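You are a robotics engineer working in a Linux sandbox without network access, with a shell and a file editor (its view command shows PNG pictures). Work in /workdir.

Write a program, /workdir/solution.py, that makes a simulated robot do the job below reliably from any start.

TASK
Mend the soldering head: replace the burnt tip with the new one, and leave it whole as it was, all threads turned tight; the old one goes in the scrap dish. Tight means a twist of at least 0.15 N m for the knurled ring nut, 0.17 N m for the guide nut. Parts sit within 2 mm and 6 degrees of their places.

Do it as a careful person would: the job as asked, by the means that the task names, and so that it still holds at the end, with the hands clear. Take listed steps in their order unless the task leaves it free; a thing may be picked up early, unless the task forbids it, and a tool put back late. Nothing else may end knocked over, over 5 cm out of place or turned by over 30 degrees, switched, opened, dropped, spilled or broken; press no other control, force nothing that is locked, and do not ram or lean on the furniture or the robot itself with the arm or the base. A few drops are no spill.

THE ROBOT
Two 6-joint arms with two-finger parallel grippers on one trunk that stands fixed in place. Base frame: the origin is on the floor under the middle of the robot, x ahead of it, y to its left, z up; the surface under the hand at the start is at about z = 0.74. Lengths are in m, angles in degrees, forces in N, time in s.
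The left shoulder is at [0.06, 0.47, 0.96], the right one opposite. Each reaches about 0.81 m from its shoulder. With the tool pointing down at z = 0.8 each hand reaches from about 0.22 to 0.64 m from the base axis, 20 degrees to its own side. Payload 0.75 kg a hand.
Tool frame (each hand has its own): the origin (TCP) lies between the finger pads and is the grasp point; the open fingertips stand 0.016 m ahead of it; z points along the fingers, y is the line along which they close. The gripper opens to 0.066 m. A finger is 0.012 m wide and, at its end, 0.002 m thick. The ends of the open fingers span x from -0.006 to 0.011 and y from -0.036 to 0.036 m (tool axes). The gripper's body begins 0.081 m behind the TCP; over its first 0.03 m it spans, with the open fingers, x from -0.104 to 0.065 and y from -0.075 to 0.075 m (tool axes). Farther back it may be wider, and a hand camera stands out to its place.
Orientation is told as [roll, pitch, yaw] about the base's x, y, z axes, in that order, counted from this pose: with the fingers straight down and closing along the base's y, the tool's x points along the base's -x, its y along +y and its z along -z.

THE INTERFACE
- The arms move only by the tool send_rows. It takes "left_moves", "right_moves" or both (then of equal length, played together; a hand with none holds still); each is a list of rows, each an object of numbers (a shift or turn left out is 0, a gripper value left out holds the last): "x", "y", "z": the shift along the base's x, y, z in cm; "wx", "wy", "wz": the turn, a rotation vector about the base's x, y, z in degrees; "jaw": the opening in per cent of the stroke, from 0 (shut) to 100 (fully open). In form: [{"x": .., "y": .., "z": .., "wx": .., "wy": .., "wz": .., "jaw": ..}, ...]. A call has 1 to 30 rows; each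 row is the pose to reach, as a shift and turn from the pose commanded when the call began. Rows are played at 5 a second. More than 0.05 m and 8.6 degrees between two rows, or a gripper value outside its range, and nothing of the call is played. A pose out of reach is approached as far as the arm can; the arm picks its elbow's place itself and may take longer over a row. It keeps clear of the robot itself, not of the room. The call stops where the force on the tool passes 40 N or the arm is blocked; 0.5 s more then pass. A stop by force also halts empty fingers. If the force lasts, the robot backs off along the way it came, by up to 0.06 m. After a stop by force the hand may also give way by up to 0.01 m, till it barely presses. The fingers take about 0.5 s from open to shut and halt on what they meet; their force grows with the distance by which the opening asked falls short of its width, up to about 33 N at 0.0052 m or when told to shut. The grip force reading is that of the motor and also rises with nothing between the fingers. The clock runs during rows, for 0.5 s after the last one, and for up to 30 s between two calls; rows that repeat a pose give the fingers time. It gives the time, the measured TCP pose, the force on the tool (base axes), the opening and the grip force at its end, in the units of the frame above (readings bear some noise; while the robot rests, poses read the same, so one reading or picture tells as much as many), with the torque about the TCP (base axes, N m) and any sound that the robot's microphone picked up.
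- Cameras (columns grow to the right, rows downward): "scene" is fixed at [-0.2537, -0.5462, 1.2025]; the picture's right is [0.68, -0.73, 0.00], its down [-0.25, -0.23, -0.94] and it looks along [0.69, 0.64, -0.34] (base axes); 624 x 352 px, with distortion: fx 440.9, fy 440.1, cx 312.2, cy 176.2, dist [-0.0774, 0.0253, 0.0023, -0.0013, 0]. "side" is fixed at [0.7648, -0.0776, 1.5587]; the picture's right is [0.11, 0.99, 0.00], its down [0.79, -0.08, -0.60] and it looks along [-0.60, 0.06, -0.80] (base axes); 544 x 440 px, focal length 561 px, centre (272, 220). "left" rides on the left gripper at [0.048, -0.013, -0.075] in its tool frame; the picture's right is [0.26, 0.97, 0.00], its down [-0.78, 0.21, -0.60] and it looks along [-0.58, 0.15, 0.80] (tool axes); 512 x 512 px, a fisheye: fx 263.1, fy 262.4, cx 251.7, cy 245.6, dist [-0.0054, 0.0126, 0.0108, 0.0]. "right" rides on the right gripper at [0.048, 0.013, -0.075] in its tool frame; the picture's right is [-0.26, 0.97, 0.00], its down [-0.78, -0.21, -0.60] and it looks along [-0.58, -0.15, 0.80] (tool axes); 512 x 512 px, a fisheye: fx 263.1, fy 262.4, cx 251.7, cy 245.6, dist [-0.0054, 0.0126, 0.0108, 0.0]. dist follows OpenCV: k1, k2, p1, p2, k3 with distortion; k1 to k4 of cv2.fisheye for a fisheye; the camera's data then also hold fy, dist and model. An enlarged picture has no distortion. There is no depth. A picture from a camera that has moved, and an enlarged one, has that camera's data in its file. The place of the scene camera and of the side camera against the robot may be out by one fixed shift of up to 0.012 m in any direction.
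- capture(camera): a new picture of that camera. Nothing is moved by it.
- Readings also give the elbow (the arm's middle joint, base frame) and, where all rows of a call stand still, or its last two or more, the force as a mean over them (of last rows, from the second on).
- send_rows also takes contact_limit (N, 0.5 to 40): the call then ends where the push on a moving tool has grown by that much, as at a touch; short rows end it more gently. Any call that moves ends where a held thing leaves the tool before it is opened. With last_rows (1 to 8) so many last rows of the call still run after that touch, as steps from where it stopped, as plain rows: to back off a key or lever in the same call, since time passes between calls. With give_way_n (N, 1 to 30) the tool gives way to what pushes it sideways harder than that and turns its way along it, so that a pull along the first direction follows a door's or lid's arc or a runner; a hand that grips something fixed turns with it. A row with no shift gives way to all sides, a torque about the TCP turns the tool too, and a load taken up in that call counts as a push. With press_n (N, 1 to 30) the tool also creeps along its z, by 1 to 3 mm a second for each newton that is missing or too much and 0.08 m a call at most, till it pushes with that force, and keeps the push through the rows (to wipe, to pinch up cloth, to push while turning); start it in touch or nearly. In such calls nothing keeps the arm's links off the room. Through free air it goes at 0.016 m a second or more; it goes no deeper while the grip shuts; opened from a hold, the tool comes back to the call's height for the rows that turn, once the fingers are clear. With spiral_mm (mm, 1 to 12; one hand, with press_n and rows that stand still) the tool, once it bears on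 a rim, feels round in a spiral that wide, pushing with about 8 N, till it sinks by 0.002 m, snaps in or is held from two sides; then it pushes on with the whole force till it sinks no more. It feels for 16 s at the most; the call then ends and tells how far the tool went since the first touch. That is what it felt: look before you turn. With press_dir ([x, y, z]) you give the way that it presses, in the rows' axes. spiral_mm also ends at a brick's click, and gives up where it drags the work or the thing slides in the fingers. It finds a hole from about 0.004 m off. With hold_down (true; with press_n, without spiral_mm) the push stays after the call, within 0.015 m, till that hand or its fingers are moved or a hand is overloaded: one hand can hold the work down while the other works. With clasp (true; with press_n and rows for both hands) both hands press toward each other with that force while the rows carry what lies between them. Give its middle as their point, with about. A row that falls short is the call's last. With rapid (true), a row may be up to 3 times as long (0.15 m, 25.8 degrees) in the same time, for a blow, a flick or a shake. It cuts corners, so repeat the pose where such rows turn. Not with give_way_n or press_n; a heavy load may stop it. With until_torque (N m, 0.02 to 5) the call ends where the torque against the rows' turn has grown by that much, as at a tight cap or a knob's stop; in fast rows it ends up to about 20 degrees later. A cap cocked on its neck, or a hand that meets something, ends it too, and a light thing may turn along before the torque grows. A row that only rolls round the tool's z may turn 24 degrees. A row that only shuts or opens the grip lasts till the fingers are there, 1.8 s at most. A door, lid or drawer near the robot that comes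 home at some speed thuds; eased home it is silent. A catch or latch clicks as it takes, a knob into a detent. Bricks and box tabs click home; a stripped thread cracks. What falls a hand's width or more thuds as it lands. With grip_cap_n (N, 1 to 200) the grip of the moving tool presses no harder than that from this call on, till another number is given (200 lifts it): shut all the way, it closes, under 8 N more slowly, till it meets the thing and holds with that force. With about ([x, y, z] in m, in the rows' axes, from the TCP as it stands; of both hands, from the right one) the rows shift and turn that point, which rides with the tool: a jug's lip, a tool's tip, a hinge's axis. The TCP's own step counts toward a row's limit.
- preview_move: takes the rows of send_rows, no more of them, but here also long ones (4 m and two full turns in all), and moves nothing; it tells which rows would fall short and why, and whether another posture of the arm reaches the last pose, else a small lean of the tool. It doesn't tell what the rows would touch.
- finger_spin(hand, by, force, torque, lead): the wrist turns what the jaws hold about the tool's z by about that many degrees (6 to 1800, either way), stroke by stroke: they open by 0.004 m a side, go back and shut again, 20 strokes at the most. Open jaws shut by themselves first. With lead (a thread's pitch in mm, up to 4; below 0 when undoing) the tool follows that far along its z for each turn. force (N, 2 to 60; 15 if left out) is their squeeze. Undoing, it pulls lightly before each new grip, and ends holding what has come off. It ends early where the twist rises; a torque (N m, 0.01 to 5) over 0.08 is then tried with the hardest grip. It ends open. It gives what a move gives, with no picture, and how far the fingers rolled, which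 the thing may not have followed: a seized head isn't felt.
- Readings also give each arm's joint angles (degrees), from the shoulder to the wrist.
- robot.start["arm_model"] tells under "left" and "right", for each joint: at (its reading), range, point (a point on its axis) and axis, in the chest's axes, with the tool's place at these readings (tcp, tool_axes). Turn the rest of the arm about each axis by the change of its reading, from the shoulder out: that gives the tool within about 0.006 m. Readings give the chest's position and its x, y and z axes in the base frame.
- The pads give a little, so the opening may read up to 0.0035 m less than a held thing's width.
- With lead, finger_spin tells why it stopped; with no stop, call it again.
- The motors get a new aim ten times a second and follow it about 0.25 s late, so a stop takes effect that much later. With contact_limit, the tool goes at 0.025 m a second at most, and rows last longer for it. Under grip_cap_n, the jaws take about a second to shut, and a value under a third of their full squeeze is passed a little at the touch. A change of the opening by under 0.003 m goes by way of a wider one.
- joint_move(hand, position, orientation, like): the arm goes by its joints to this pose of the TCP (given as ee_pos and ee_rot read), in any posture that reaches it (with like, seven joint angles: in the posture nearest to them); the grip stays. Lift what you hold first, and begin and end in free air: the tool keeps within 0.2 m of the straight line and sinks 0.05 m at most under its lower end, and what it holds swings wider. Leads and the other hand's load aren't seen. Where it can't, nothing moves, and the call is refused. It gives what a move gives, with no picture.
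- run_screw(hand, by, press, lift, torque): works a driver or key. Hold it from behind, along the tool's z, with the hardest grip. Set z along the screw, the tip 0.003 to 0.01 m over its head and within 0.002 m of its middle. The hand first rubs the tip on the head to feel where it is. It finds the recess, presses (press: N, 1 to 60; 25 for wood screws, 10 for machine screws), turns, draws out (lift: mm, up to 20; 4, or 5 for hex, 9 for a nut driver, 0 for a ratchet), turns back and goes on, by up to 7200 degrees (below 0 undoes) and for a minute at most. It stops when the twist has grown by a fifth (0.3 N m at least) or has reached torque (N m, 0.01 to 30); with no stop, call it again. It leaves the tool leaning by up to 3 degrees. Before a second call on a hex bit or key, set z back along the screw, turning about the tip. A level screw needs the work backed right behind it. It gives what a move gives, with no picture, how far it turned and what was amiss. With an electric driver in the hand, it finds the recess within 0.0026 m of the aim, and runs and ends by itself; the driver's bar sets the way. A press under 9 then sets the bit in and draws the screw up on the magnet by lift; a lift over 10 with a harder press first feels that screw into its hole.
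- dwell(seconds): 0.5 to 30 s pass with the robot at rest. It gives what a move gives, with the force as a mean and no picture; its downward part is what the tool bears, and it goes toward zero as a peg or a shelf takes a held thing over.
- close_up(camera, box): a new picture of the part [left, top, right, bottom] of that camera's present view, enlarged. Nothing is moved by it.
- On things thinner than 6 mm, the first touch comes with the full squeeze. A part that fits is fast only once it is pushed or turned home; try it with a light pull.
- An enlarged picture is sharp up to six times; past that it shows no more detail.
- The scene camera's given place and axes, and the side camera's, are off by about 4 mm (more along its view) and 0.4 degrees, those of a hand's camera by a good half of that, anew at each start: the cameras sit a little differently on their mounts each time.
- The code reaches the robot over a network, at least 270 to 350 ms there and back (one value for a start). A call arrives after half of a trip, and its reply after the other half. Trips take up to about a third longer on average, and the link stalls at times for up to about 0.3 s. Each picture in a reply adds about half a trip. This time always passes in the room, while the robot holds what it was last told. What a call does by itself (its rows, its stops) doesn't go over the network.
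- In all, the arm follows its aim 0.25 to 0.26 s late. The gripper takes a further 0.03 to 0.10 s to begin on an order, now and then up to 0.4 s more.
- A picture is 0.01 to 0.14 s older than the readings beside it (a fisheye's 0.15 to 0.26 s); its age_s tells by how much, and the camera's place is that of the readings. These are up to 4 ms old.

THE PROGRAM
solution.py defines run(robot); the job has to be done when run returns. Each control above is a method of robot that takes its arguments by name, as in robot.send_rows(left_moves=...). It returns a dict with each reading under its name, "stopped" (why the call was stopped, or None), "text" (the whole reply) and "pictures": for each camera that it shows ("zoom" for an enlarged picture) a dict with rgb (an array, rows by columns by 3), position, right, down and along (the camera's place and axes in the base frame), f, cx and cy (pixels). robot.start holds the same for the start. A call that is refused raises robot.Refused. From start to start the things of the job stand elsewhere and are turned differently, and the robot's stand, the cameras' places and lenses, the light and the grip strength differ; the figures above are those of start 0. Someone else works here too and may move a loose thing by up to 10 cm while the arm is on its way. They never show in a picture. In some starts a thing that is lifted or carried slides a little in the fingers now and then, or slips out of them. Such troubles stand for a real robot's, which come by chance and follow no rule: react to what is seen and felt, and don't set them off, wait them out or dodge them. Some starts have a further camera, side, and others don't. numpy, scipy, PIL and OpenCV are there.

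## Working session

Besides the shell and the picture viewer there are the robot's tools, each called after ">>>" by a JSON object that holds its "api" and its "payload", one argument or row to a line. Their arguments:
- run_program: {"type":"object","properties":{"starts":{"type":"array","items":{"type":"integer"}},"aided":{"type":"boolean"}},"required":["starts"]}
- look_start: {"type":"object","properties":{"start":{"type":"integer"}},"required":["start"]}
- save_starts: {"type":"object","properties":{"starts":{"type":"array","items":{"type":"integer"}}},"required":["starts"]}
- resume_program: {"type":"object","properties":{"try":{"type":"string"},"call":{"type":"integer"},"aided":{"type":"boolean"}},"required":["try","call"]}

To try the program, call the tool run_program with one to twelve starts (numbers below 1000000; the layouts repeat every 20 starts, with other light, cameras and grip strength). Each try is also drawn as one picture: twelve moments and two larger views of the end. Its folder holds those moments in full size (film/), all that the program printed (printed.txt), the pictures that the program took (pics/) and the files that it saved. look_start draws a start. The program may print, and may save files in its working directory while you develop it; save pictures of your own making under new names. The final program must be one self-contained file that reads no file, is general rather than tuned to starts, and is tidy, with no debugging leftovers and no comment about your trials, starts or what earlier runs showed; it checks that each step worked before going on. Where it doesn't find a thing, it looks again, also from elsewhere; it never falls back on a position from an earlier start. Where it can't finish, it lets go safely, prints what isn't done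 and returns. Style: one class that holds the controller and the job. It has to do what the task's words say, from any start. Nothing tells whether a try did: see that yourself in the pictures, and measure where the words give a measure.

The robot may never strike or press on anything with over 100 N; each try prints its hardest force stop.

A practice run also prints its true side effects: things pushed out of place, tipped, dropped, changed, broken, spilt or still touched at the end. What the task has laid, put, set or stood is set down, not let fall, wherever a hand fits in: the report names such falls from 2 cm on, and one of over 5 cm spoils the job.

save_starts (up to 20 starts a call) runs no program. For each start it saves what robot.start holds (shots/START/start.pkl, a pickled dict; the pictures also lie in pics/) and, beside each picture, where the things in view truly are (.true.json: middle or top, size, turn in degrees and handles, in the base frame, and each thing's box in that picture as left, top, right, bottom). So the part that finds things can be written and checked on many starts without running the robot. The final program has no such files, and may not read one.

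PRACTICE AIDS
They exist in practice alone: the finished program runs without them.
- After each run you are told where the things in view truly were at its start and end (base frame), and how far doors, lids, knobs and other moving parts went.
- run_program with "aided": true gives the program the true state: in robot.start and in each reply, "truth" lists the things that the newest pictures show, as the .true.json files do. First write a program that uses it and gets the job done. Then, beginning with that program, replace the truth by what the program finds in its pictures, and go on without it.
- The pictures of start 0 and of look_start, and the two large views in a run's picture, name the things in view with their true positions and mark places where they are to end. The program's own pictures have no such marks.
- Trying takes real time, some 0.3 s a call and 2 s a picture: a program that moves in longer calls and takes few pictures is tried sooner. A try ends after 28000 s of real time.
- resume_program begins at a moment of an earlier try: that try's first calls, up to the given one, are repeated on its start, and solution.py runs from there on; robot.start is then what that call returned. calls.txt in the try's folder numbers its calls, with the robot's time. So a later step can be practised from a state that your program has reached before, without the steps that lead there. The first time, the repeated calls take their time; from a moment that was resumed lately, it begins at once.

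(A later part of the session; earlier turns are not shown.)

```bash
cd /workdir; ls; wc -l src/*.py; for s in 62 77 68 64 67 71 78 63 60; do echo "== $s"; grep -n "DROP\|TROUBLE\|FOUND\|search" runs/033_start$s/log.txt | cut -c1-220; done
```

```text
__pycache__
build.py
bundle.py
bundle2.pkl
bundle2.py
chaos.py
core.py
dev.py
dev_old.py
devlib.py
exp1.py
exp10.py
exp11.py
exp12.py
exp2.py
exp3.py
exp4.py
exp5.py
exp6.py
exp7.py
exp8.py
exp9.py
fingG.pkl
full.py
kitmodel.py
lg.sh
mock.py
mockf.py
mont.py
par004.pkl
pics
poses004.pkl
runs
shots
solution.py
src
src_031
src_033
src_old
start0
t1.py
t10.py
t11.py
t12.py
t13.py
t14.py
t15.py
t16.py
t17.py
t18.py
t19.py
t2.py
t20.py
t3.py
t4.py
t5.py
t6.py
t7.py
t8.py
t9.py
tri.py
true006.pkl
tw.py
v
   23 src/consts.py
  357 src/ctrl.py
  242 src/geom.py
  632 src/job.py
   41 src/kin.py
   83 src/kit.py
    4 src/main.py
  223 src/vision.py
 1605 total
== 62
3:search 1.4s 0.64/798[301. 107.   1.] t3 0.64/798[301. 107.   1.] t3 0.64/801[301. 107.   1.] t3 0.64/799[301. 107.   1.] t3
7:search 1.4s 0.54/654[373. 108.   4.] t2 0.53/654[374. 107.   4.] t2 0.53/658[374. 107.   4.] t2 0.53/659[373. 108.   4.] t2
116:DROP 88 wire guide lift [ -3.52 -72.79 892.16] z [ 0.17 -0.33] yaw 0.8
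118:!!!!! TROUBLE 90 Trouble('the wire guide left the fingers') ['<lambda>:1547', 'shelve:1394', 'carry:1372', 'take:1729', 'maybe:1728', 'lose:1263']
127:FOUND 95 wire guide stand [ -3.34 -73.19 865.26] z [-0.2  -0.26] yaw 1.0 tilt 0 TRUE[95] [ -3. -46. 878.] yaw -89.0 tilt 0
283:DROP 213 burnt tip hover [ -25.03 -208.31  795.03] z [-32.97  37.03] yaw -49.3
285:!!!!! TROUBLE 215 Trouble('the burnt tip left the fingers') ['<lambda>:1550', 'scrap:1420', 'carry:1381', 'put:1708', 'put:1341', 'line_up:1730', 'maybe:1728', 'lose:1263']
296:search 2.4s 0.64/68[ -25. -210.  758.] t92 0.61/68[ -27. -207.  758.] t92 0.59/71[ -28. -206.  758.] t92 0.57/72[   2. -241.  758.] t92
297:search 2.1s 0.66/22[ -47. -279.  746.] t92 0.64/20[ -80. -279.  746.] t92 0.61/20[ -20. -278.  746.] t92 0.60/21[ -50. -278.  746.] t92
298:search 2.1s 0.29/56[-103. -263.  754.] t92 0.28/56[-104. -218.  754.] t92 0.20/51[ -84. -264.  754.] t92 0.19/54[-111. -268.  754.] t92
299:search 2.4s 0.62/67[ 158. -245.  746.] t92 0.61/66[ 158. -245.  746.] t93 0.63/55[ 158. -237.  746.] t92 0.66/47[ 159. -212.  746.] t92
301:FOUND 228 burnt tip board [ 157.47 -275.85  745.93] z [ -1.93 -57.24] yaw 88.5 tilt 92 TRUE[228] [ -13. -219.  757.] yaw 47.0 tilt 92
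303:!!!!! TROUBLE 228 Trouble('no arm can take the burnt tip') ['<lambda>:1550', 'scrap:1420', 'carry:1370']
305:!!!!! TROUBLE 228 Trouble('no arm can take the burnt tip') ['<lambda>:1550', 'scrap:1420', 'carry:1370']
307:!!!!! TROUBLE 228 Trouble('no arm can take the burnt tip') ['<lambda>:1550', 'scrap:1420', 'carry:1370']
309:!!!!! TROUBLE 228 Trouble('no arm can take the burnt tip') ['<lambda>:1550', 'scrap:1420', 'carry:1370']
311:!!!!! TROUBLE 228 Trouble('no arm can take the burnt tip') ['<lambda>:1550', 'scrap:1420', 'carry:1370']
517:DROP 401 guide nut lift [-60.24 144.45 781.52] z [-0.04  0.01] yaw -44.6
519:!!!!! TROUBLE 403 Trouble('the guide nut left the fingers') ['<lambda>:1555', 'fit:1433', 'carry:1372', 'take:1729', 'maybe:1728', 'lose:1263']
529:search 2.4s 0.83/76[-57. 145. 750.] t0 0.82/77[-58. 145. 751.] t0 0.82/77[-58. 145. 751.] t0 0.82/76[-57. 145. 750.] t0
531:FOUND 411 guide nut board [-57.97 145.35 758.23] z [ 0.72 -0.66] yaw 0.1 tilt 1 TRUE[411] [-58. 145. 758.] yaw 66.0 tilt 0
559:DROP 426 guide nut hover [ -3.4  -70.19 885.58] z [ 0.03 -0.22] yaw -58.2
561:!!!!! TROUBLE 428 Trouble('the guide nut left the fingers') ['<lambda>:1555', 'fit:1433', 'carry:1381', 'put:1708', 'put:1341', 'line_up:1730', 'maybe:1728', 'lose:1263']
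570:FOUND 433 guide nut stand [ -3.41 -71.75 871.9 ] z [ 0.09 -0.41] yaw 1.5 tilt 0 TRUE[433] [ -3. -72. 871.] yaw 49.0 tilt 0
== 77
3:search 1.3s 0.70/730[431. 103.   0.] t2 0.70/730[431. 103.   0.] t2 0.70/731[431. 103.   0.] t2 0.70/731[431. 103.   0.] t2
7:search 1.1s 0.60/448[320.  99.   5.] t5 0.60/447[319.  98.   4.] t5 0.60/449[320.  98.   4.] t5 0.46/127[383. 233.   2.] t4
81:DROP 75 guide nut hover [-60.05 144.46 769.43] z [-0.14  0.28] yaw -45.0
83:!!!!! TROUBLE 77 Trouble('the guide nut left the fingers') ['<lambda>:1546', 'shelve:1394', 'carry:1381', 'put:1708', 'put:1341', 'line_up:1730', 'maybe:1728', 'lose:1263']
93:search 2.4s 0.85/75[-60. 144. 750.] t0 0.84/76[-60. 144. 751.] t0 0.84/75[-60. 144. 750.] t0 0.84/75[-60. 144. 750.] t0
95:FOUND 85 guide nut board [-59.44 143.64 756.58] z [-6.    3.16] yaw 0.1 tilt 7 TRUE[85] [-60. 144. 758.] yaw 122.0 tilt 0
205:DROP 168 sleeve hover [-58.2  194.39 788.18] z [ 0.16 -0.04] yaw -30.0
207:!!!!! TROUBLE 170 Trouble('the sleeve left the fingers') ['bare_tip:1398', 'shelve:1394', 'carry:1381', 'put:1708', 'put:1341', 'line_up:1730', 'maybe:1728', 'lose:1263']
218:search 3.1s 0.82/123[-56. 193. 751.] t1 0.81/123[-56. 193. 751.] t1 0.81/123[-56. 193. 751.] t1 0.81/123[-56. 193. 751.] t1
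220:FOUND 179 sleeve board [-56.37 192.85 769.3 ] z [-0.38 -0.06] yaw 0.4 tilt 0 TRUE[179] [-56. 192. 769.] yaw -61.0 tilt 0
254:DROP 202 burnt tip hover [   5.81 -261.35  798.03] z [49.02 -8.21] yaw -7.1
256:!!!!! TROUBLE 204 Trouble('the burnt tip left the fingers') ['<lambda>:1550', 'scrap:1420', 'carry:1381', 'put:1708', 'put:1341', 'line_up:1730', 'maybe:1728', 'lose:1263']
267:search 2.4s 0.71/71[ -32. -255.  754.] t92 0.66/71[ -31. -256.  754.] t92 0.58/72[  25. -266.  757.] t92 0.55/76[ -32. -259.  758.] t92
269:search 2.3s 0.34/29[  -8. -334.  746.] t92 0.28/41[   6. -321.  746.] t92 0.28/41[   7. -325.  746.] t92 0.30/26[  -4. -331.  746.] t92
270:search 1.9s 0.43/53[ -54. -256.  754.] t92 0.41/36[-116. -274.  746.] t92 0.42/33[-114. -279.  746.] t92 0.36/56[ -54. -259.  754.] t92
271:search 2.4s 0.61/82[ 188. -233.  746.] t91 0.61/78[ 186. -200.  746.] t92 0.67/49[ 107. -275.  747.] t92 0.57/78[ 186. -208.  747.] t93
273:FOUND 217 burnt tip board [ 186.88 -203.29  746.38] z [-3.69 57.18] yaw 100.5 tilt 90 TRUE[217] [  -3. -259.  757.] yaw -95.0 tilt 92
275:!!!!! TROUBLE 217 Trouble('no arm can take the burnt tip') ['<lambda>:1550', 'scrap:1420', 'carry:1370']
277:!!!!! TROUBLE 217 Trouble('no arm can take the burnt tip') ['<lambda>:1550', 'scrap:1420', 'carry:1370']
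279:!!!!! TROUBLE 217 Trouble('no arm can take the burnt tip') ['<lambda>:1550', 'scrap:1420', 'carry:1370']
281:!!!!! TROUBLE 217 Trouble('no arm can take the burnt tip') ['<lambda>:1550', 'scrap:1420', 'carry:1370']
283:!!!!! TROUBLE 217 Trouble('no arm can take the burnt tip') ['<lambda>:1550', 'scrap:1420', 'carry:1370']
313:DROP 232 new tip hover [ -3.14  -1.97 896.64] z [-0.02  0.15] yaw 60.9
315:!!!!! TROUBLE 234 Trouble('the new tip left the fingers') ['<lambda>:1551', 'fit:1433', 'carry:1381', 'put:1708', 'put:1341', 'line_up:1730', 'maybe:1728', 'lose:1263']
324:FOUND 240 new tip stand [ -3.3   -2.08 862.04] z [0.1  0.07] yaw 1.0 tilt 0 TRUE[240] [ -3.  -2. 862.] yaw -78.0 tilt 0
== 68
3:search 1.0s 0.69/586[344.  99.   6.] t2 0.69/586[345.  99.   6.] t2 0.69/585[345.  99.   6.] t2 0.69/587[345.  99.   6.] t2
7:search 1.2s 0.60/642[373. 133.  -3.] t1 0.60/641[373. 133.  -3.] t1 0.60/643[373. 133.  -3.] t1 0.60/642[373. 133.  -3.] t1
247:DROP 173 burnt tip lift [ -1.74  -2.98 892.24] z [ 0.31 -0.11] yaw -44.8
249:!!!!! TROUBLE 175 Trouble('the burnt tip left the fingers') ['<lambda>:1550', 'scrap:1420', 'carry:1372', 'take:1729', 'maybe:1728', 'lose:1263']
258:FOUND 180 burnt tip stand [ -2.33  -2.   861.93] z [ 0.22 -0.12] yaw 0.1 tilt 0 TRUE[180] [ -2.  -1. 862.] yaw -91.0 tilt 0
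345:!!!!! TROUBLE 238 Trouble('the new tip does not sit on the head') ['<lambda>:1551', 'fit:1437']
356:search 2.3s 0.60/70[ 47.  21. 768.] t92 0.81/18[-11.  24. 768.] t92 0.45/71[ 41.  18. 768.] t92 0.34/69[ 27.  30. 767.] t92
359:search 2.2s 0.34/52[ 10. -98. 754.] t92 0.31/52[ 11. -75. 768.] t92 0.28/72[ -5. -98. 754.] t92 0.30/50[ 11. -94. 768.] t92
360:search 2.2s 0.31/56[-104.  -21.  754.] t92 0.29/56[-103.   52.  754.] t92 0.28/60[-103.   26.  754.] t92 0.28/53[-103.   57.  754.] t92
361:search 2.5s 0.71/72[149.  28. 746.] t92 0.69/82[149.  32. 746.] t92 0.69/78[149.  30. 745.] t92 0.67/77[155. -60. 746.] t92
365:search 2.2s 0.42/28[ 35. 147. 754.] t92 0.42/26[-59. 125. 757.] t92 0.38/28[ 50. 137. 754.] t92 0.34/25[ 54. 142. 754.] t92
366:search 2.2s 0.35/36[-62. -98. 754.] t92 0.31/39[ -65. -102.  754.] t92 0.31/41[-62. -93. 754.] t92 0.28/34[-80. -77. 754.] t92
367:search 2.6s 0.65/90[157. -89. 746.] t92 0.65/91[156. -77. 746.] t91 0.66/81[ 161. -153.  746.] t92 0.65/86[ 159. -120.  746.] t92
371:search 1.9s 0.54/17[-90. 169. 757.] t92 0.38/62[-89. 111. 754.] t92 0.35/62[-90. 111. 754.] t92 0.27/40[-62. 128. 757.] t92
372:search 2.3s 0.73/53[143. 127. 746.] t92 0.74/51[146.  87. 746.] t92 0.72/54[144. 127. 746.] t92 0.74/49[145.  85. 746.] t92
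374:FOUND 263 new tip board [146.52  97.52 743.44] z [  5.88 -56.92] yaw 96.0 tilt 93 TRUE[263] [ 72.   5. 758.] yaw -57.0 tilt 107
376:!!!!! TROUBLE 263 Trouble('no arm can take the new tip') ['<lambda>:1551', 'fit:1433', 'carry:1370']
378:!!!!! TROUBLE 263 Trouble('no arm can take the new tip') ['<lambda>:1551', 'fit:1433', 'carry:1370']
380:!!!!! TROUBLE 263 Trouble('no arm can take the new tip') ['<lambda>:1551', 'fit:1433', 'carry:1370']
382:!!!!! TROUBLE 263 Trouble('no arm can take the new tip') ['<lambda>:1551', 'fit:1433', 'carry:1370']
384:!!!!! TROUBLE 263 Trouble('no arm can take the new tip') ['<lambda>:1551', 'fit:1433', 'carry:1370']
== 64
3:search 1.1s 0.68/691[383.  29.   2.] t3 0.68/692[383.  29.   2.] t3 0.68/690[383.  29.   2.] t3 0.67/689[383.  29.   2.] t3
7:search 1.0s 0.70/525[415. 112.   3.] t2 0.70/523[414. 112.   3.] t2 0.70/524[414. 112.   3.] t2 0.60/531[422. 107.   4.] t2
488:DROP 344 guide nut hover [-11.84 -70.73 881.35] z [ 0.38 -0.37] yaw -47.4
491:!!!!! TROUBLE 346 Trouble('the guide nut left the fingers') ['<lambda>:1555', 'fit:1433', 'carry:1381', 'put:1708', 'put:1341', 'line_up:1730', 'maybe:1728', 'lose:1263']
501:search 2.3s 0.00/0[-13. -10. 774.] t90 0.00/0[-19. -10. 774.] t90 0.00/0[-13. -12. 774.] t90 0.00/0[-13. -10. 776.] t180
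502:search 2.6s 0.35/49[   5. -247.  761.] t90 0.34/51[  23. -245.  767.] t90 0.24/42[  34. -238.  754.] t0 0.16/53[  34. -250.  768.] t90
503:search 2.3s 0.66/21[-70. -22. 760.] t90 0.56/21[-71. -33. 760.] t90 0.45/22[-70. -30. 761.] t90 0.35/23[-191. -109.  752.] t90
504:search 2.7s 0.77/82[ 86. -75. 762.] t180 0.63/94[ 83. -75. 747.] t1 0.44/74[ 93. -77. 761.] t89 0.40/74[ 91. -80. 761.] t89
506:FOUND 357 guide nut board [ 85.11 -75.48 755.37] z [0.63 0.27] yaw 179.8 tilt 179 TRUE[357] [ 86. -76. 755.] yaw 76.0 tilt 180
570:!!!!! TROUBLE 357 Trouble('no arm can take the guide nut') ['<lambda>:1555', 'fit:1433', 'carry:1370']
634:!!!!! TROUBLE 357 Trouble('no arm can take the guide nut') ['<lambda>:1555', 'fit:1433', 'carry:1370']
698:!!!!! TROUBLE 357 Trouble('no arm can take the guide nut') ['<lambda>:1555', 'fit:1433', 'carry:1370']
762:!!!!! TROUBLE 357 Trouble('no arm can take the guide nut') ['<lambda>:1555', 'fit:1433', 'carry:1370']
826:!!!!! TROUBLE 357 Trouble('no arm can take the guide nut') ['<lambda>:1555', 'fit:1433', 'carry:1370']
== 67
3:search 1.1s 0.63/608[444. 206.   5.] t2 0.63/605[444. 207.   5.] t2 0.63/608[444. 207.   5.] t2 0.62/608[444. 207.   5.] t2
7:search 1.1s 0.66/522[345. 176.  -5.] t3 0.66/522[345. 181.  -6.] t3 0.66/525[345. 176.  -5.] t3 0.66/522[345. 176.  -5.] t3
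196:DROP 144 sleeve lift [ -3.6   -3.16 925.95] z [ 0.01 -0.17] yaw -41.2
198:!!!!! TROUBLE 146 Trouble('the sleeve left the fingers') ['bare_tip:1398', 'shelve:1394', 'carry:1372', 'take:1729', 'maybe:1728', 'lose:1263']
205:FOUND 150 sleeve stand [ -3.1   -4.24 851.95] z [ 0.34 -0.28] yaw 3.6 tilt 0 TRUE[150] [ -3.  -4. 852.] yaw -86.0 tilt 0
251:!!!!! TROUBLE 176 Trouble('the burnt tip came along in the sleeve') ['bare_tip:1403']
429:DROP 286 sleeve hover [ -2.6   -4.13 930.03] z [-0.06  0.18] yaw -41.8
431:!!!!! TROUBLE 288 Trouble('the sleeve left the fingers') ['<lambda>:1552', 'fit:1433', 'carry:1381', 'put:1708', 'put:1341', 'line_up:1730', 'maybe:1728', 'lose:1263']
438:FOUND 292 sleeve stand [ -2.42  -2.93 851.32] z [ 1.16 -0.23] yaw 3.6 tilt 1 TRUE[292] [ -2.  -3. 852.] yaw -69.0 tilt 0
552:DROP 381 guide nut lift [-57.21 143.84 780.76] z [ 0.14 -0.12] yaw -29.7
554:!!!!! TROUBLE 383 Trouble('the guide nut left the fingers') ['<lambda>:1555', 'fit:1433', 'carry:1372', 'take:1729', 'maybe:1728', 'lose:1263']
564:search 2.6s 0.79/76[-56. 143. 750.] t1 0.82/65[-55. 143. 765.] t180 0.79/77[-56. 143. 750.] t1 0.82/65[-55. 143. 765.] t180
566:FOUND 391 guide nut board [-55.79 142.83 755.93] z [-6.9   1.36] yaw 0.1 tilt 7 TRUE[391] [-56. 143. 758.] yaw 78.0 tilt 0
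594:DROP 405 guide nut hover [  0.94 -71.82 886.13] z [ 0.13 -0.1 ] yaw -40.9
597:!!!!! TROUBLE 407 Trouble('the guide nut left the fingers') ['<lambda>:1555', 'fit:1433', 'carry:1381', 'put:1708', 'put:1341', 'line_up:1730', 'maybe:1728', 'lose:1263']
607:search 2.2s 0.19/40[ 33. -16. 775.] t90 0.15/25[ 58. -12. 774.] t90 0.06/39[ 29. -13. 774.] t90 0.00/0[ -4. -12. 774.] t90
608:search 2.5s 0.46/37[  61. -227.  764.] t90 0.44/41[  60. -229.  765.] t90 0.39/47[  47. -215.  760.] t90 0.33/74[  34. -164.  776.] t180
611:search 2.4s 0.67/35[-170.  -88.  753.] t90 0.58/35[-170. -108.  753.] t90 0.55/38[-169. -108.  753.] t91 0.53/36[-171.  -89.  751.] t90
613:FOUND 419 guide nut board [-169.82  -95.42  753.19] z [  0.47 -57.27] yaw 87.4 tilt 92 TRUE[419] [-170.  -96.  752.] yaw 180.0 tilt 90
630:!!!!! TROUBLE 451 Trouble('the fingers did not close on the guide nut') ['<lambda>:1555', 'fit:1433', 'carry:1372', 'take:1729', 'take:1706', 'take:1271']
640:search 2.5s 0.71/63[-169.  -89.  752.] t91 0.49/79[-188.  -81.  753.] t91 0.43/81[-201.  -69.  753.] t91 0.38/62[-159. -103.  752.] t89
642:FOUND 459 guide nut board [-168.86  -95.58  751.92] z [  0.05 -57.18] yaw 89.8 tilt 94 TRUE[459] [-170.  -96.  752.] yaw 180.0 tilt 90
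648:!!!!! TROUBLE 461 Trouble('the left hand cannot reach [231.  80. 776.]') ['<lambda>:1555', 'fit:1433', 'carry:1372', 'take:1729', 'take:1706', 'take:1267', 'reach_round:1251', 'glide:1687', 'glide:851']
654:!!!!! TROUBLE 463 Trouble('the left hand cannot reach [231.  80. 776.]') ['<lambda>:1555', 'fit:1433', 'carry:1372', 'take:1729', 'take:1706', 'take:1267', 'reach_round:1251', 'glide:1687', 'glide:851']
660:!!!!! TROUBLE 465 Trouble('the left hand cannot reach [231.  80. 776.]') ['<lambda>:1555', 'fit:1433', 'carry:1372', 'take:1729', 'take:1706', 'take:1267', 'reach_round:1251', 'glide:1687', 'glide:851']
== 71
3:search 1.2s 0.71/645[458. 125.  -3.] t2 0.71/645[458. 125.  -3.] t2 0.71/648[458. 125.  -3.] t2 0.70/646[458. 125.  -3.] t2
7:search 1.1s 0.63/482[410. 105.   2.] t2 0.63/486[409. 105.   2.] t2 0.63/483[409. 106.   2.] t2 0.28/630[421.  56.  -2.] t2
116:DROP 91 wire guide lift [ -5.09 -70.05 886.87] z [ 0.48 -0.62] yaw -1.1
119:!!!!! TROUBLE 93 Trouble('the wire guide left the fingers') ['<lambda>:1547', 'shelve:1394', 'carry:1372', 'take:1729', 'maybe:1728', 'lose:1263']
130:search 3.6s 0.28/178[-25. -52. 761.] t1 0.31/89[ 13. -23. 762.] t2 0.27/156[-55. -46. 762.] t0 0.24/139[-17. -51. 762.] t1
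131:search 3.8s 0.31/86[ -62. -233.  749.] t0 0.24/144[ -66. -228.  748.] t2 0.23/196[ -43. -149.  752.] t1 0.24/99[ -64. -231.  748.] t1
132:search 2.9s 0.52/104[-80. -14. 748.] t1 0.33/80[-78. -13. 748.] t1 0.29/104[-88. -24. 748.] t2 0.23/170[-96.  -9. 748.] t0
134:search 3.7s 0.45/221[175. -57. 741.] t1 0.48/113[174. -38. 741.] t1 0.48/115[174. -37. 740.] t1 0.37/197[171. -15. 741.] t1
138:search 3.3s 0.38/120[-55.  23. 762.] t1 0.38/116[-60. -10. 762.] t1 0.47/40[ -8.   8. 761.] t1 0.44/35[-10.   7. 761.] t2
139:search 3.1s 0.33/91[ -72. -200.  748.] t0 0.27/107[ -66. -146.  748.] t0 0.28/88[ -82. -188.  748.] t1 0.26/95[ -83. -165.  748.] t1
140:search 3.8s 0.32/266[ 176. -160.  741.] t4 0.24/231[ 174. -137.  740.] t0 0.19/260[ 173. -149.  740.] t1 0.14/302[ 124. -180.  739.] t3
141:search 2.0s 0.51/45[-71.  40. 748.] t1 0.49/50[-111.   31.  740.] t1 0.40/87[-82.  61. 748.] t2 0.33/104[-104.   20.  740.] t1
143:search 3.0s 0.51/73[168.   1. 741.] t0 0.46/75[172.  91. 739.] t0 0.42/90[168.   5. 740.] t1 0.41/91[163.  44. 740.] t0
153:FOUND 123 wire guide stand [ -6.36 -71.92 886.47] z [1.64 0.33] yaw -27.1 tilt 2 TRUE[123] [-71.  25. 760.] yaw -54.0 tilt 84
164:!!!!! TROUBLE 129 Trouble('the wire guide is not where it was') ['<lambda>:1547', 'shelve:1394', 'carry:1372', 'take:1729', 'take:1706', 'take:1267', 'reach_round:1253']
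175:search 3.1s 0.31/124[ 42. -26. 762.] t0 0.29/140[-18. -51. 762.] t2 0.28/139[-17. -50. 762.] t1 0.26/155[-55. -46. 762.] t0
176:search 3.2s 0.26/142[ -66. -230.  748.] t2 0.24/87[ -65. -233.  748.] t0 0.20/187[ -42. -152.  752.] t0 0.21/102[ -64. -232.  749.] t1
177:search 2.8s 0.43/117[-77. -17. 748.] t0 0.33/78[-78. -13. 748.] t1 0.22/168[-96. -10. 748.] t0 0.26/95[-89. -22. 748.] t1
179:search 3.5s 0.44/230[174. -57. 741.] t2 0.50/121[173. -37. 741.] t0 0.50/123[173. -38. 741.] t1 0.39/194[170. -14. 741.] t0
183:search 2.5s 0.44/38[-11.   8. 761.] t1 0.31/106[-55.  22. 761.] t0 0.32/99[-24.  46. 761.] t1 0.30/96[-60. -10. 761.] t1
184:search 2.6s 0.31/84[ -70. -212.  749.] t1 0.27/84[ -71. -174.  748.] t1 0.26/99[ -74. -131.  748.] t0 0.26/87[-104. -212.  740.] t0
185:search 3.8s 0.26/232[ 174. -137.  741.] t3 0.21/259[ 172. -149.  740.] t1 0.15/312[ 124. -151.  740.] t1 0.15/191[  83. -214.  748.] t0
186:search 2.0s 0.51/65[-86.  29. 748.] t2 0.43/65[-109.   28.  740.] t1 0.40/87[-82.  61. 748.] t2 0.33/98[-105.   21.  740.] t2
188:search 3.0s 0.48/72[168.   1. 741.] t0 0.47/72[169.   5. 740.] t0 0.45/77[169.  90. 740.] t0 0.42/92[163.  42. 740.] t1
198:FOUND 159 wire guide stand [ -6.2  -71.88 887.47] z [ 0.98 -0.65] yaw -27.6 tilt 1 TRUE[159] [-71.  25. 760.] yaw -54.0 tilt 84
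209:!!!!! TROUBLE 165 Trouble('the wire guide is not where it was') ['<lambda>:1547', 'shelve:1394', 'carry:1372', 'take:1729', 'take:1706', 'take:1267', 'reach_round:1253']
220:search 3.2s 0.28/143[-18. -51. 762.] t1 0.27/158[-55. -46. 762.] t1 0.26/137[-17. -51. 762.] t1 0.21/166[ -5. -97. 762.] t1
221:search 3.5s 0.31/88[ -63. -232.  749.] t1 0.30/85[ -62. -233.  749.] t1 0.24/143[ -65. -230.  749.] t2 0.21/204[ -65. -210.  752.] t3
222:search 2.9s 0.41/81[-79. -14. 748.] t1 0.35/80[-78. -13. 748.] t1 0.23/168[-96. -10. 748.] t1 0.25/107[-88. -25. 748.] t1
224:search 3.8s 0.45/225[174. -57. 742.] t1 0.49/118[173. -37. 741.] t0 0.49/117[173. -38. 741.] t1 0.39/194[170. -14. 740.] t1
228:search 2.9s 0.55/39[-12.   7. 761.] t1 0.33/117[-56.  23. 762.] t1 0.31/125[-43.  39. 762.] t1 0.28/96[-60.  -9. 762.] t1
229:search 3.0s 0.34/90[ -71. -211.  749.] t0 0.33/89[-105. -206.  740.] t1 0.26/86[ -82. -190.  748.] t1 0.23/112[-107. -131.  740.] t1
230:search 3.2s 0.21/257[ 175. -149.  742.] t1 0.20/267[ 168. -132.  739.] t0 0.15/307[ 124. -170.  740.] t3 0.12/285[ 119. -163.  740.] t1
231:search 2.0s 0.48/56[-111.   31.  740.] t1 0.46/51[-71.  40. 748.] t1 0.35/131[-102.   18.  748.] t1 0.36/79[-84.  27. 748.] t0
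233:search 2.8s 0.48/72[168.   1. 740.] t0 0.49/68[170.   5. 740.] t0 0.43/91[167.   6. 740.] t1 0.41/78[164.  89. 739.] t0
243:FOUND 195 wire guide stand [ -5.87 -71.9  887.22] z [ 0.95 -0.69] yaw -27.7 tilt 1 TRUE[195] [-71.  25. 760.] yaw -54.0 tilt 84
254:!!!!! TROUBLE 201 Trouble('the wire guide is not where it was') ['<lambda>:1547', 'shelve:1394', 'carry:1372', 'take:1729', 'take:1706', 'take:1267', 'reach_round:1253']
265:search 2.8s 0.28/142[-18. -51. 762.] t2 0.27/157[-55. -46. 762.] t0 0.27/140[-17. -51. 762.] t1 0.21/168[ -4. -97. 762.] t1
266:search 3.1s 0.25/97[ -62. -233.  748.] t0 0.21/148[ -64. -229.  749.] t1 0.19/150[ -42. -234.  748.] t2 0.17/177[ -43. -149.  753.] t2
267:search 2.7s 0.51/104[-80. -14. 748.] t1 0.35/80[-78. -13. 748.] t1 0.23/124[-83. -32. 748.] t1 0.20/169[-94. -12. 748.] t0
269:search 3.8s 0.44/228[175. -57. 741.] t2 0.50/122[173. -38. 740.] t0 0.48/122[173. -38. 740.] t1 0.40/196[170. -15. 741.] t1
273:search 3.0s 0.55/37[-12.   8. 761.] t1 0.36/117[-56.  23. 761.] t0 0.35/115[-60.  -9. 762.] t1 0.30/121[-42.  36. 761.] t1
274:search 3.0s 0.34/91[ -72. -211.  749.] t0 0.32/94[ -72. -189.  748.] t0 0.30/52[ -66. -231.  749.] t1 0.24/98[ -75. -132.  748.] t0
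275:search 3.9s 0.25/230[ 175. -137.  741.] t0 0.20/259[ 171. -148.  740.] t1 0.16/260[ 175. -143.  740.] t2 0.11/283[ 118. -162.  740.] t0
276:search 2.0s 0.56/32[-70.  45. 748.] t2 0.47/59[-111.   31.  740.] t1 0.48/50[-70.  41. 748.] t1 0.38/97[-82.  61. 748.] t2
278:FOUND 221 wire guide board [-69.79  44.77 764.9 ] z [ 0.95 -2.75] yaw 37.7 tilt 3 TRUE[221] [-71.  25. 760.] yaw -54.0 tilt 84
440:DROP 337 new tip high [ -3.82  -1.81 962.95] z [0.22 0.35] yaw 58.9
442:!!!!! TROUBLE 339 Trouble('the new tip left the fingers') ['<lambda>:1551', 'fit:1433', 'carry:1381', 'put:1708', 'put:1338', 'travel:1244', 'sweep:1731', 'maybe:1728', 'lose:1263']
451:search 2.5s 0.48/46[-49.  13. 768.] t92 0.37/70[-49.  33. 768.] t92 0.35/76[-62. -30. 768.] t92 0.34/83[-54.  46. 768.] t92
452:search 2.4s 0.41/38[ -16. -131.  755.] t92 0.38/23[ -55. -173.  757.] t92 0.35/20[ -16. -143.  753.] t92 0.28/33[ -63. -148.  754.] t92
453:search 2.3s 0.49/42[-98.   6. 754.] t92 0.43/56[-97.  12. 755.] t92 0.38/57[-97.  13. 755.] t92 0.37/56[-97.  12. 755.] t92
455:search 2.6s 0.67/83[161. -28. 746.] t92 0.68/78[161. -31. 746.] t92 0.64/88[152.  52. 746.] t91 0.65/79[164. -59. 746.] t92
459:search 2.2s 0.41/25[-58. 126. 757.] t92 0.40/23[ 33. 143. 754.] t92 0.32/24[-58. 177. 757.] t92 0.27/30[-41. 176. 757.] t92
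460:search 2.3s 0.77/11[ -77. -142.  753.] t92 0.47/20[ -78. -152.  754.] t92 0.46/21[ -70. -147.  754.] t92 0.44/18[ -94. -142.  754.] t92
461:search 2.7s 0.66/87[168. -96. 746.] t92 0.65/87[168. -90. 746.] t92 0.66/79[ 175. -152.  746.] t92 0.66/83[ 172. -131.  746.] t92
465:search 1.9s 0.60/16[-82.  66. 754.] t92 0.52/15[-84.  64. 754.] t92 0.35/60[-89. 114. 755.] t92 0.25/43[-64.  60. 754.] t92
466:search 2.4s 0.70/59[145. 121. 746.] t91 0.70/56[139. 173. 746.] t92 0.68/59[145. 115. 746.] t92 0.68/58[141. 139. 746.] t92
477:search 2.4s 0.68/45[-60. -86. 754.] t92 0.66/45[-60. -86. 754.] t92 0.64/41[ -4. -88. 754.] t92 0.60/49[-60. -82. 754.] t92
478:search 2.0s 0.66/20[ -27. -203.  758.] t92 0.42/25[ -10. -232.  754.] t92 0.40/26[ -74. -236.  754.] t92 0.37/22[ -71. -238.  754.] t92
479:search 2.3s 0.34/47[-193. -142.  746.] t92 0.33/56[-183. -165.  746.] t92 0.32/57[-183. -176.  746.] t92 0.31/55[-193. -138.  746.] t92
480:search 2.6s 0.55/42[ 49. -86. 755.] t92 0.53/43[ 49. -85. 755.] t92 0.40/51[ 56. -84. 754.] t92 0.43/24[ 43. -88. 754.] t92
481:search 2.5s 0.46/79[-71. -29. 754.] t92 0.43/75[-95.   5. 754.] t92 0.43/72[-92.  -1. 754.] t92 0.43/74[-95.  18. 755.] t92
484:search 1.9s 0.37/58[-110. -282.  754.] t92 0.36/60[-105. -275.  754.] t92 0.35/36[-124. -274.  746.] t92 0.31/53[ -95. -230.  754.] t92
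485:search 2.2s 0.36/54[  93. -282.  753.] t92 0.25/54[  87. -292.  746.] t92 0.25/58[  84. -271.  755.] t92 0.21/60[  53. -272.  754.] t92
486:search 2.1s 0.60/34[-101.    9.  754.] t92 0.59/34[-100.   10.  754.] t92 0.53/34[-104.   12.  754.] t92 0.50/34[-98.   8. 754.] t92
490:search 2.6s 0.57/80[150.  38. 747.] t93 0.34/83[148.  -4. 747.] t92 0.33/80[144.  34. 747.] t92 0.26/87[145. -22. 747.] t91
492:FOUND 387 new tip board [156.8    7.73 745.37] z [ 11.11 -56.01] yaw 103.4 tilt 95 TRUE[387] [-13.   7. 881.] yaw -74.0 tilt 25
494:!!!!! TROUBLE 387 Trouble('no arm can take the new tip') ['<lambda>:1551', 'fit:1433', 'carry:1370']
496:!!!!! TROUBLE 387 Trouble('no arm can take the new tip') ['<lambda>:1551', 'fit:1433', 'carry:1370']
498:!!!!! TROUBLE 387 Trouble('no arm can take the new tip') ['<lambda>:1551', 'fit:1433', 'carry:1370']
500:!!!!! TROUBLE 387 Trouble('no arm can take the new tip') ['<lambda>:1551', 'fit:1433', 'carry:1370']
502:!!!!! TROUBLE 387 Trouble('no arm can take the new tip') ['<lambda>:1551', 'fit:1433', 'carry:1370']
== 78
3:search 1.1s 0.66/764[226. 100.  12.] t7 0.66/760[226. 100.  11.] t7 0.66/764[225. 100.  12.] t8 0.66/764[225. 100.  12.] t8
7:search 1.2s 0.58/665[349. 153.  -0.] t1 0.58/665[349. 153.  -0.] t1 0.58/665[349. 153.  -0.] t1 0.58/665[349. 153.  -0.] t1
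245:DROP 180 burnt tip lift [ -2.62  -3.07 893.58] z [ 0.1  -0.08] yaw -45.5
247:!!!!! TROUBLE 182 Trouble('the burnt tip left the fingers') ['<lambda>:1550', 'scrap:1420', 'carry:1372', 'take:1729', 'maybe:1728', 'lose:1263']
258:search 2.3s 0.46/45[-49.  13. 768.] t92 0.36/37[ -8. -25. 768.] t92 0.30/64[ 32.  27. 768.] t92 0.29/64[ 29.  27. 768.] t92
259:search 2.2s 0.61/11[  28. -150.  753.] t92 0.51/11[  25. -159.  768.] t92 0.28/62[ 46. -68. 767.] t92 0.33/16[  29. -176.  768.] t92
262:search 2.2s 0.31/56[-113.  -37.  754.] t92 0.29/60[-104.   20.  754.] t92 0.28/56[-104.   -3.  754.] t92 0.27/61[-103.   33.  754.] t92
263:search 2.4s 0.67/29[149.  32. 746.] t92 0.63/30[148.  32. 747.] t92 0.27/49[122.  21. 755.] t92 0.16/75[178. -63. 746.] t92
265:FOUND 196 burnt tip board [175.84  46.79 746.42] z [50.27 27.5 ] yaw -150.0 tilt 91 TRUE[196] [ 22. -47. 780.] yaw 68.0 tilt 131
267:!!!!! TROUBLE 196 Trouble('no arm can take the burnt tip') ['<lambda>:1550', 'scrap:1420', 'carry:1370']
269:!!!!! TROUBLE 196 Trouble('no arm can take the burnt tip') ['<lambda>:1550', 'scrap:1420', 'carry:1370']
271:!!!!! TROUBLE 196 Trouble('no arm can take the burnt tip') ['<lambda>:1550', 'scrap:1420', 'carry:1370']
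273:!!!!! TROUBLE 196 Trouble('no arm can take the burnt tip') ['<lambda>:1550', 'scrap:1420', 'carry:1370']
275:!!!!! TROUBLE 196 Trouble('no arm can take the burnt tip') ['<lambda>:1550', 'scrap:1420', 'carry:1370']
== 63
3:search 1.3s 0.66/808[364. 212.   2.] t2 0.66/806[364. 212.   1.] t2 0.66/808[364. 212.   2.] t2 0.66/808[364. 212.   2.] t2
7:search 1.1s 0.59/544[400. 277.   2.] t3 0.59/543[400. 278.   2.] t3 0.59/545[399. 278.   2.] t3 0.59/544[400. 278.   2.] t3
128:!!!!! TROUBLE 85 Trouble('the wire guide left the fingers') ['<lambda>:1547', 'shelve:1394', 'carry:1381', 'put:1708', 'put:1340', 'glide:1687', 'glide:852', 'follow:1691', 'follow:835', 'send:1695', 'send:817', 'los
139:search 4.0s 0.81/195[  2. 153. 751.] t0 0.80/196[  2. 153. 751.] t0 0.80/196[  2. 153. 751.] t0 0.80/195[  2. 153. 751.] t0
141:FOUND 95 wire guide board [  1.65 153.39 768.09] z [ 0.05 -0.46] yaw -0.1 tilt 0 TRUE[95] [  2. 181. 781.] yaw -90.0 tilt 0
247:DROP 170 burnt tip lift [ -2.95  -2.64 893.92] z [ 0.19 -0.23] yaw -46.4
249:!!!!! TROUBLE 172 Trouble('the burnt tip left the fingers') ['<lambda>:1550', 'scrap:1420', 'carry:1372', 'take:1729', 'maybe:1728', 'lose:1263']
258:FOUND 177 burnt tip stand [ -3.02  -3.01 862.29] z [ 0.29 -0.11] yaw -1.4 tilt 0 TRUE[177] [ -3.  -2. 862.] yaw -90.0 tilt 0
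287:DROP 190 burnt tip hover [  53.79 -276.86  794.6 ] z [-29.52  39.71] yaw -55.6
289:!!!!! TROUBLE 192 Trouble('the burnt tip left the fingers') ['<lambda>:1550', 'scrap:1420', 'carry:1381', 'put:1708', 'put:1341', 'line_up:1730', 'maybe:1728', 'lose:1263']
300:search 2.5s 0.73/73[  66. -330.  757.] t92 0.64/39[  69. -331.  758.] t92 0.63/40[  90. -263.  754.] t92 0.63/34[  72. -237.  754.] t92
302:FOUND 202 burnt tip board [  48.7  -306.06  756.46] z [-33.37  46.57] yaw -53.9 tilt 91 TRUE[202] [  49. -310.  753.] yaw 40.0 tilt 86
377:DROP 252 sleeve hover [ -3.36  -3.46 927.52] z [0.04 0.01] yaw -46.4
379:!!!!! TROUBLE 254 Trouble('the sleeve left the fingers') ['<lambda>:1552', 'fit:1433', 'carry:1381', 'put:1708', 'put:1341', 'line_up:1730', 'maybe:1728', 'lose:1263']
386:FOUND 258 sleeve stand [ -3.34  -2.66 851.58] z [ 4.22 -1.64] yaw -1.3 tilt 5 TRUE[258] [ -3.  -2. 852.] yaw -107.0 tilt 0
457:DROP 323 wire guide lift [  4.35 153.83 797.95] z [-0.37 -0.55] yaw -0.2
459:!!!!! TROUBLE 325 Trouble('the wire guide left the fingers') ['<lambda>:1554', 'fit:1433', 'carry:1372', 'take:1729', 'maybe:1728', 'lose:1263']
470:search 4.2s 0.80/193[  4. 154. 751.] t0 0.80/192[  4. 154. 751.] t0 0.80/191[  4. 154. 751.] t0 0.80/192[  4. 154. 751.] t0
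472:FOUND 334 wire guide board [  4.2  154.07 767.93] z [ 0.05 -0.41] yaw -0.0 tilt 0 TRUE[334] [  4. 182. 781.] yaw -90.0 tilt 0
== 60
3:search 1.1s 0.67/731[368.  61.  -2.] t2 0.67/730[368.  60.  -2.] t2 0.66/733[368.  61.  -2.] t2 0.66/730[368.  61.  -2.] t2
7:search 1.0s 0.64/609[389.  32.  -0.] t1 0.64/608[389.  32.  -0.] t1 0.64/609[389.  32.  -0.] t1 0.63/609[390.  31.  -0.] t2
81:DROP 74 guide nut hover [-59.67 144.85 769.65] z [-0.06  0.32] yaw -45.0
83:!!!!! TROUBLE 76 Trouble('the guide nut left the fingers') ['<lambda>:1546', 'shelve:1394', 'carry:1381', 'put:1708', 'put:1341', 'line_up:1730', 'maybe:1728', 'lose:1263']
93:search 2.4s 0.84/77[-60. 143. 750.] t0 0.83/77[-60. 143. 750.] t0 0.81/78[-60. 143. 750.] t0 0.84/66[-59. 142. 765.] t180
95:FOUND 84 guide nut board [-59.79 142.77 756.56] z [-4.14  2.39] yaw 0.1 tilt 5 TRUE[84] [-61. 143. 758.] yaw 81.0 tilt 0
268:!!!!! TROUBLE 216 Trouble('the burnt tip is not seen where it was set down') ['<lambda>:1550', 'scrap:1420', 'carry:1383', 'see_resting:1360']
279:search 2.3s 0.75/78[  18. -296.  758.] t92 0.60/78[  22. -296.  757.] t92 0.61/76[  21. -298.  757.] t92 0.55/76[  19. -300.  757.] t92
281:FOUND 225 burnt tip board [  29.96 -268.88  756.02] z [22.46 52.72] yaw -118.6 tilt 90 TRUE[225] [  30. -269.  757.] yaw -17.0 tilt 92
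497:DROP 384 guide nut high [ -1.71 -71.38 937.87] z [-1.23  2.  ] yaw -58.5
499:!!!!! TROUBLE 386 Trouble('the guide nut left the fingers') ['<lambda>:1555', 'fit:1433', 'carry:1381', 'put:1708', 'put:1338', 'travel:1244', 'sweep:1731', 'maybe:1728', 'lose:1263']
506:FOUND 391 guide nut stand [ -1.22 -70.82 871.42] z [0.67 0.16] yaw 1.6 tilt 1 TRUE[391] [ -1. -70. 871.] yaw 52.0 tilt 0
```

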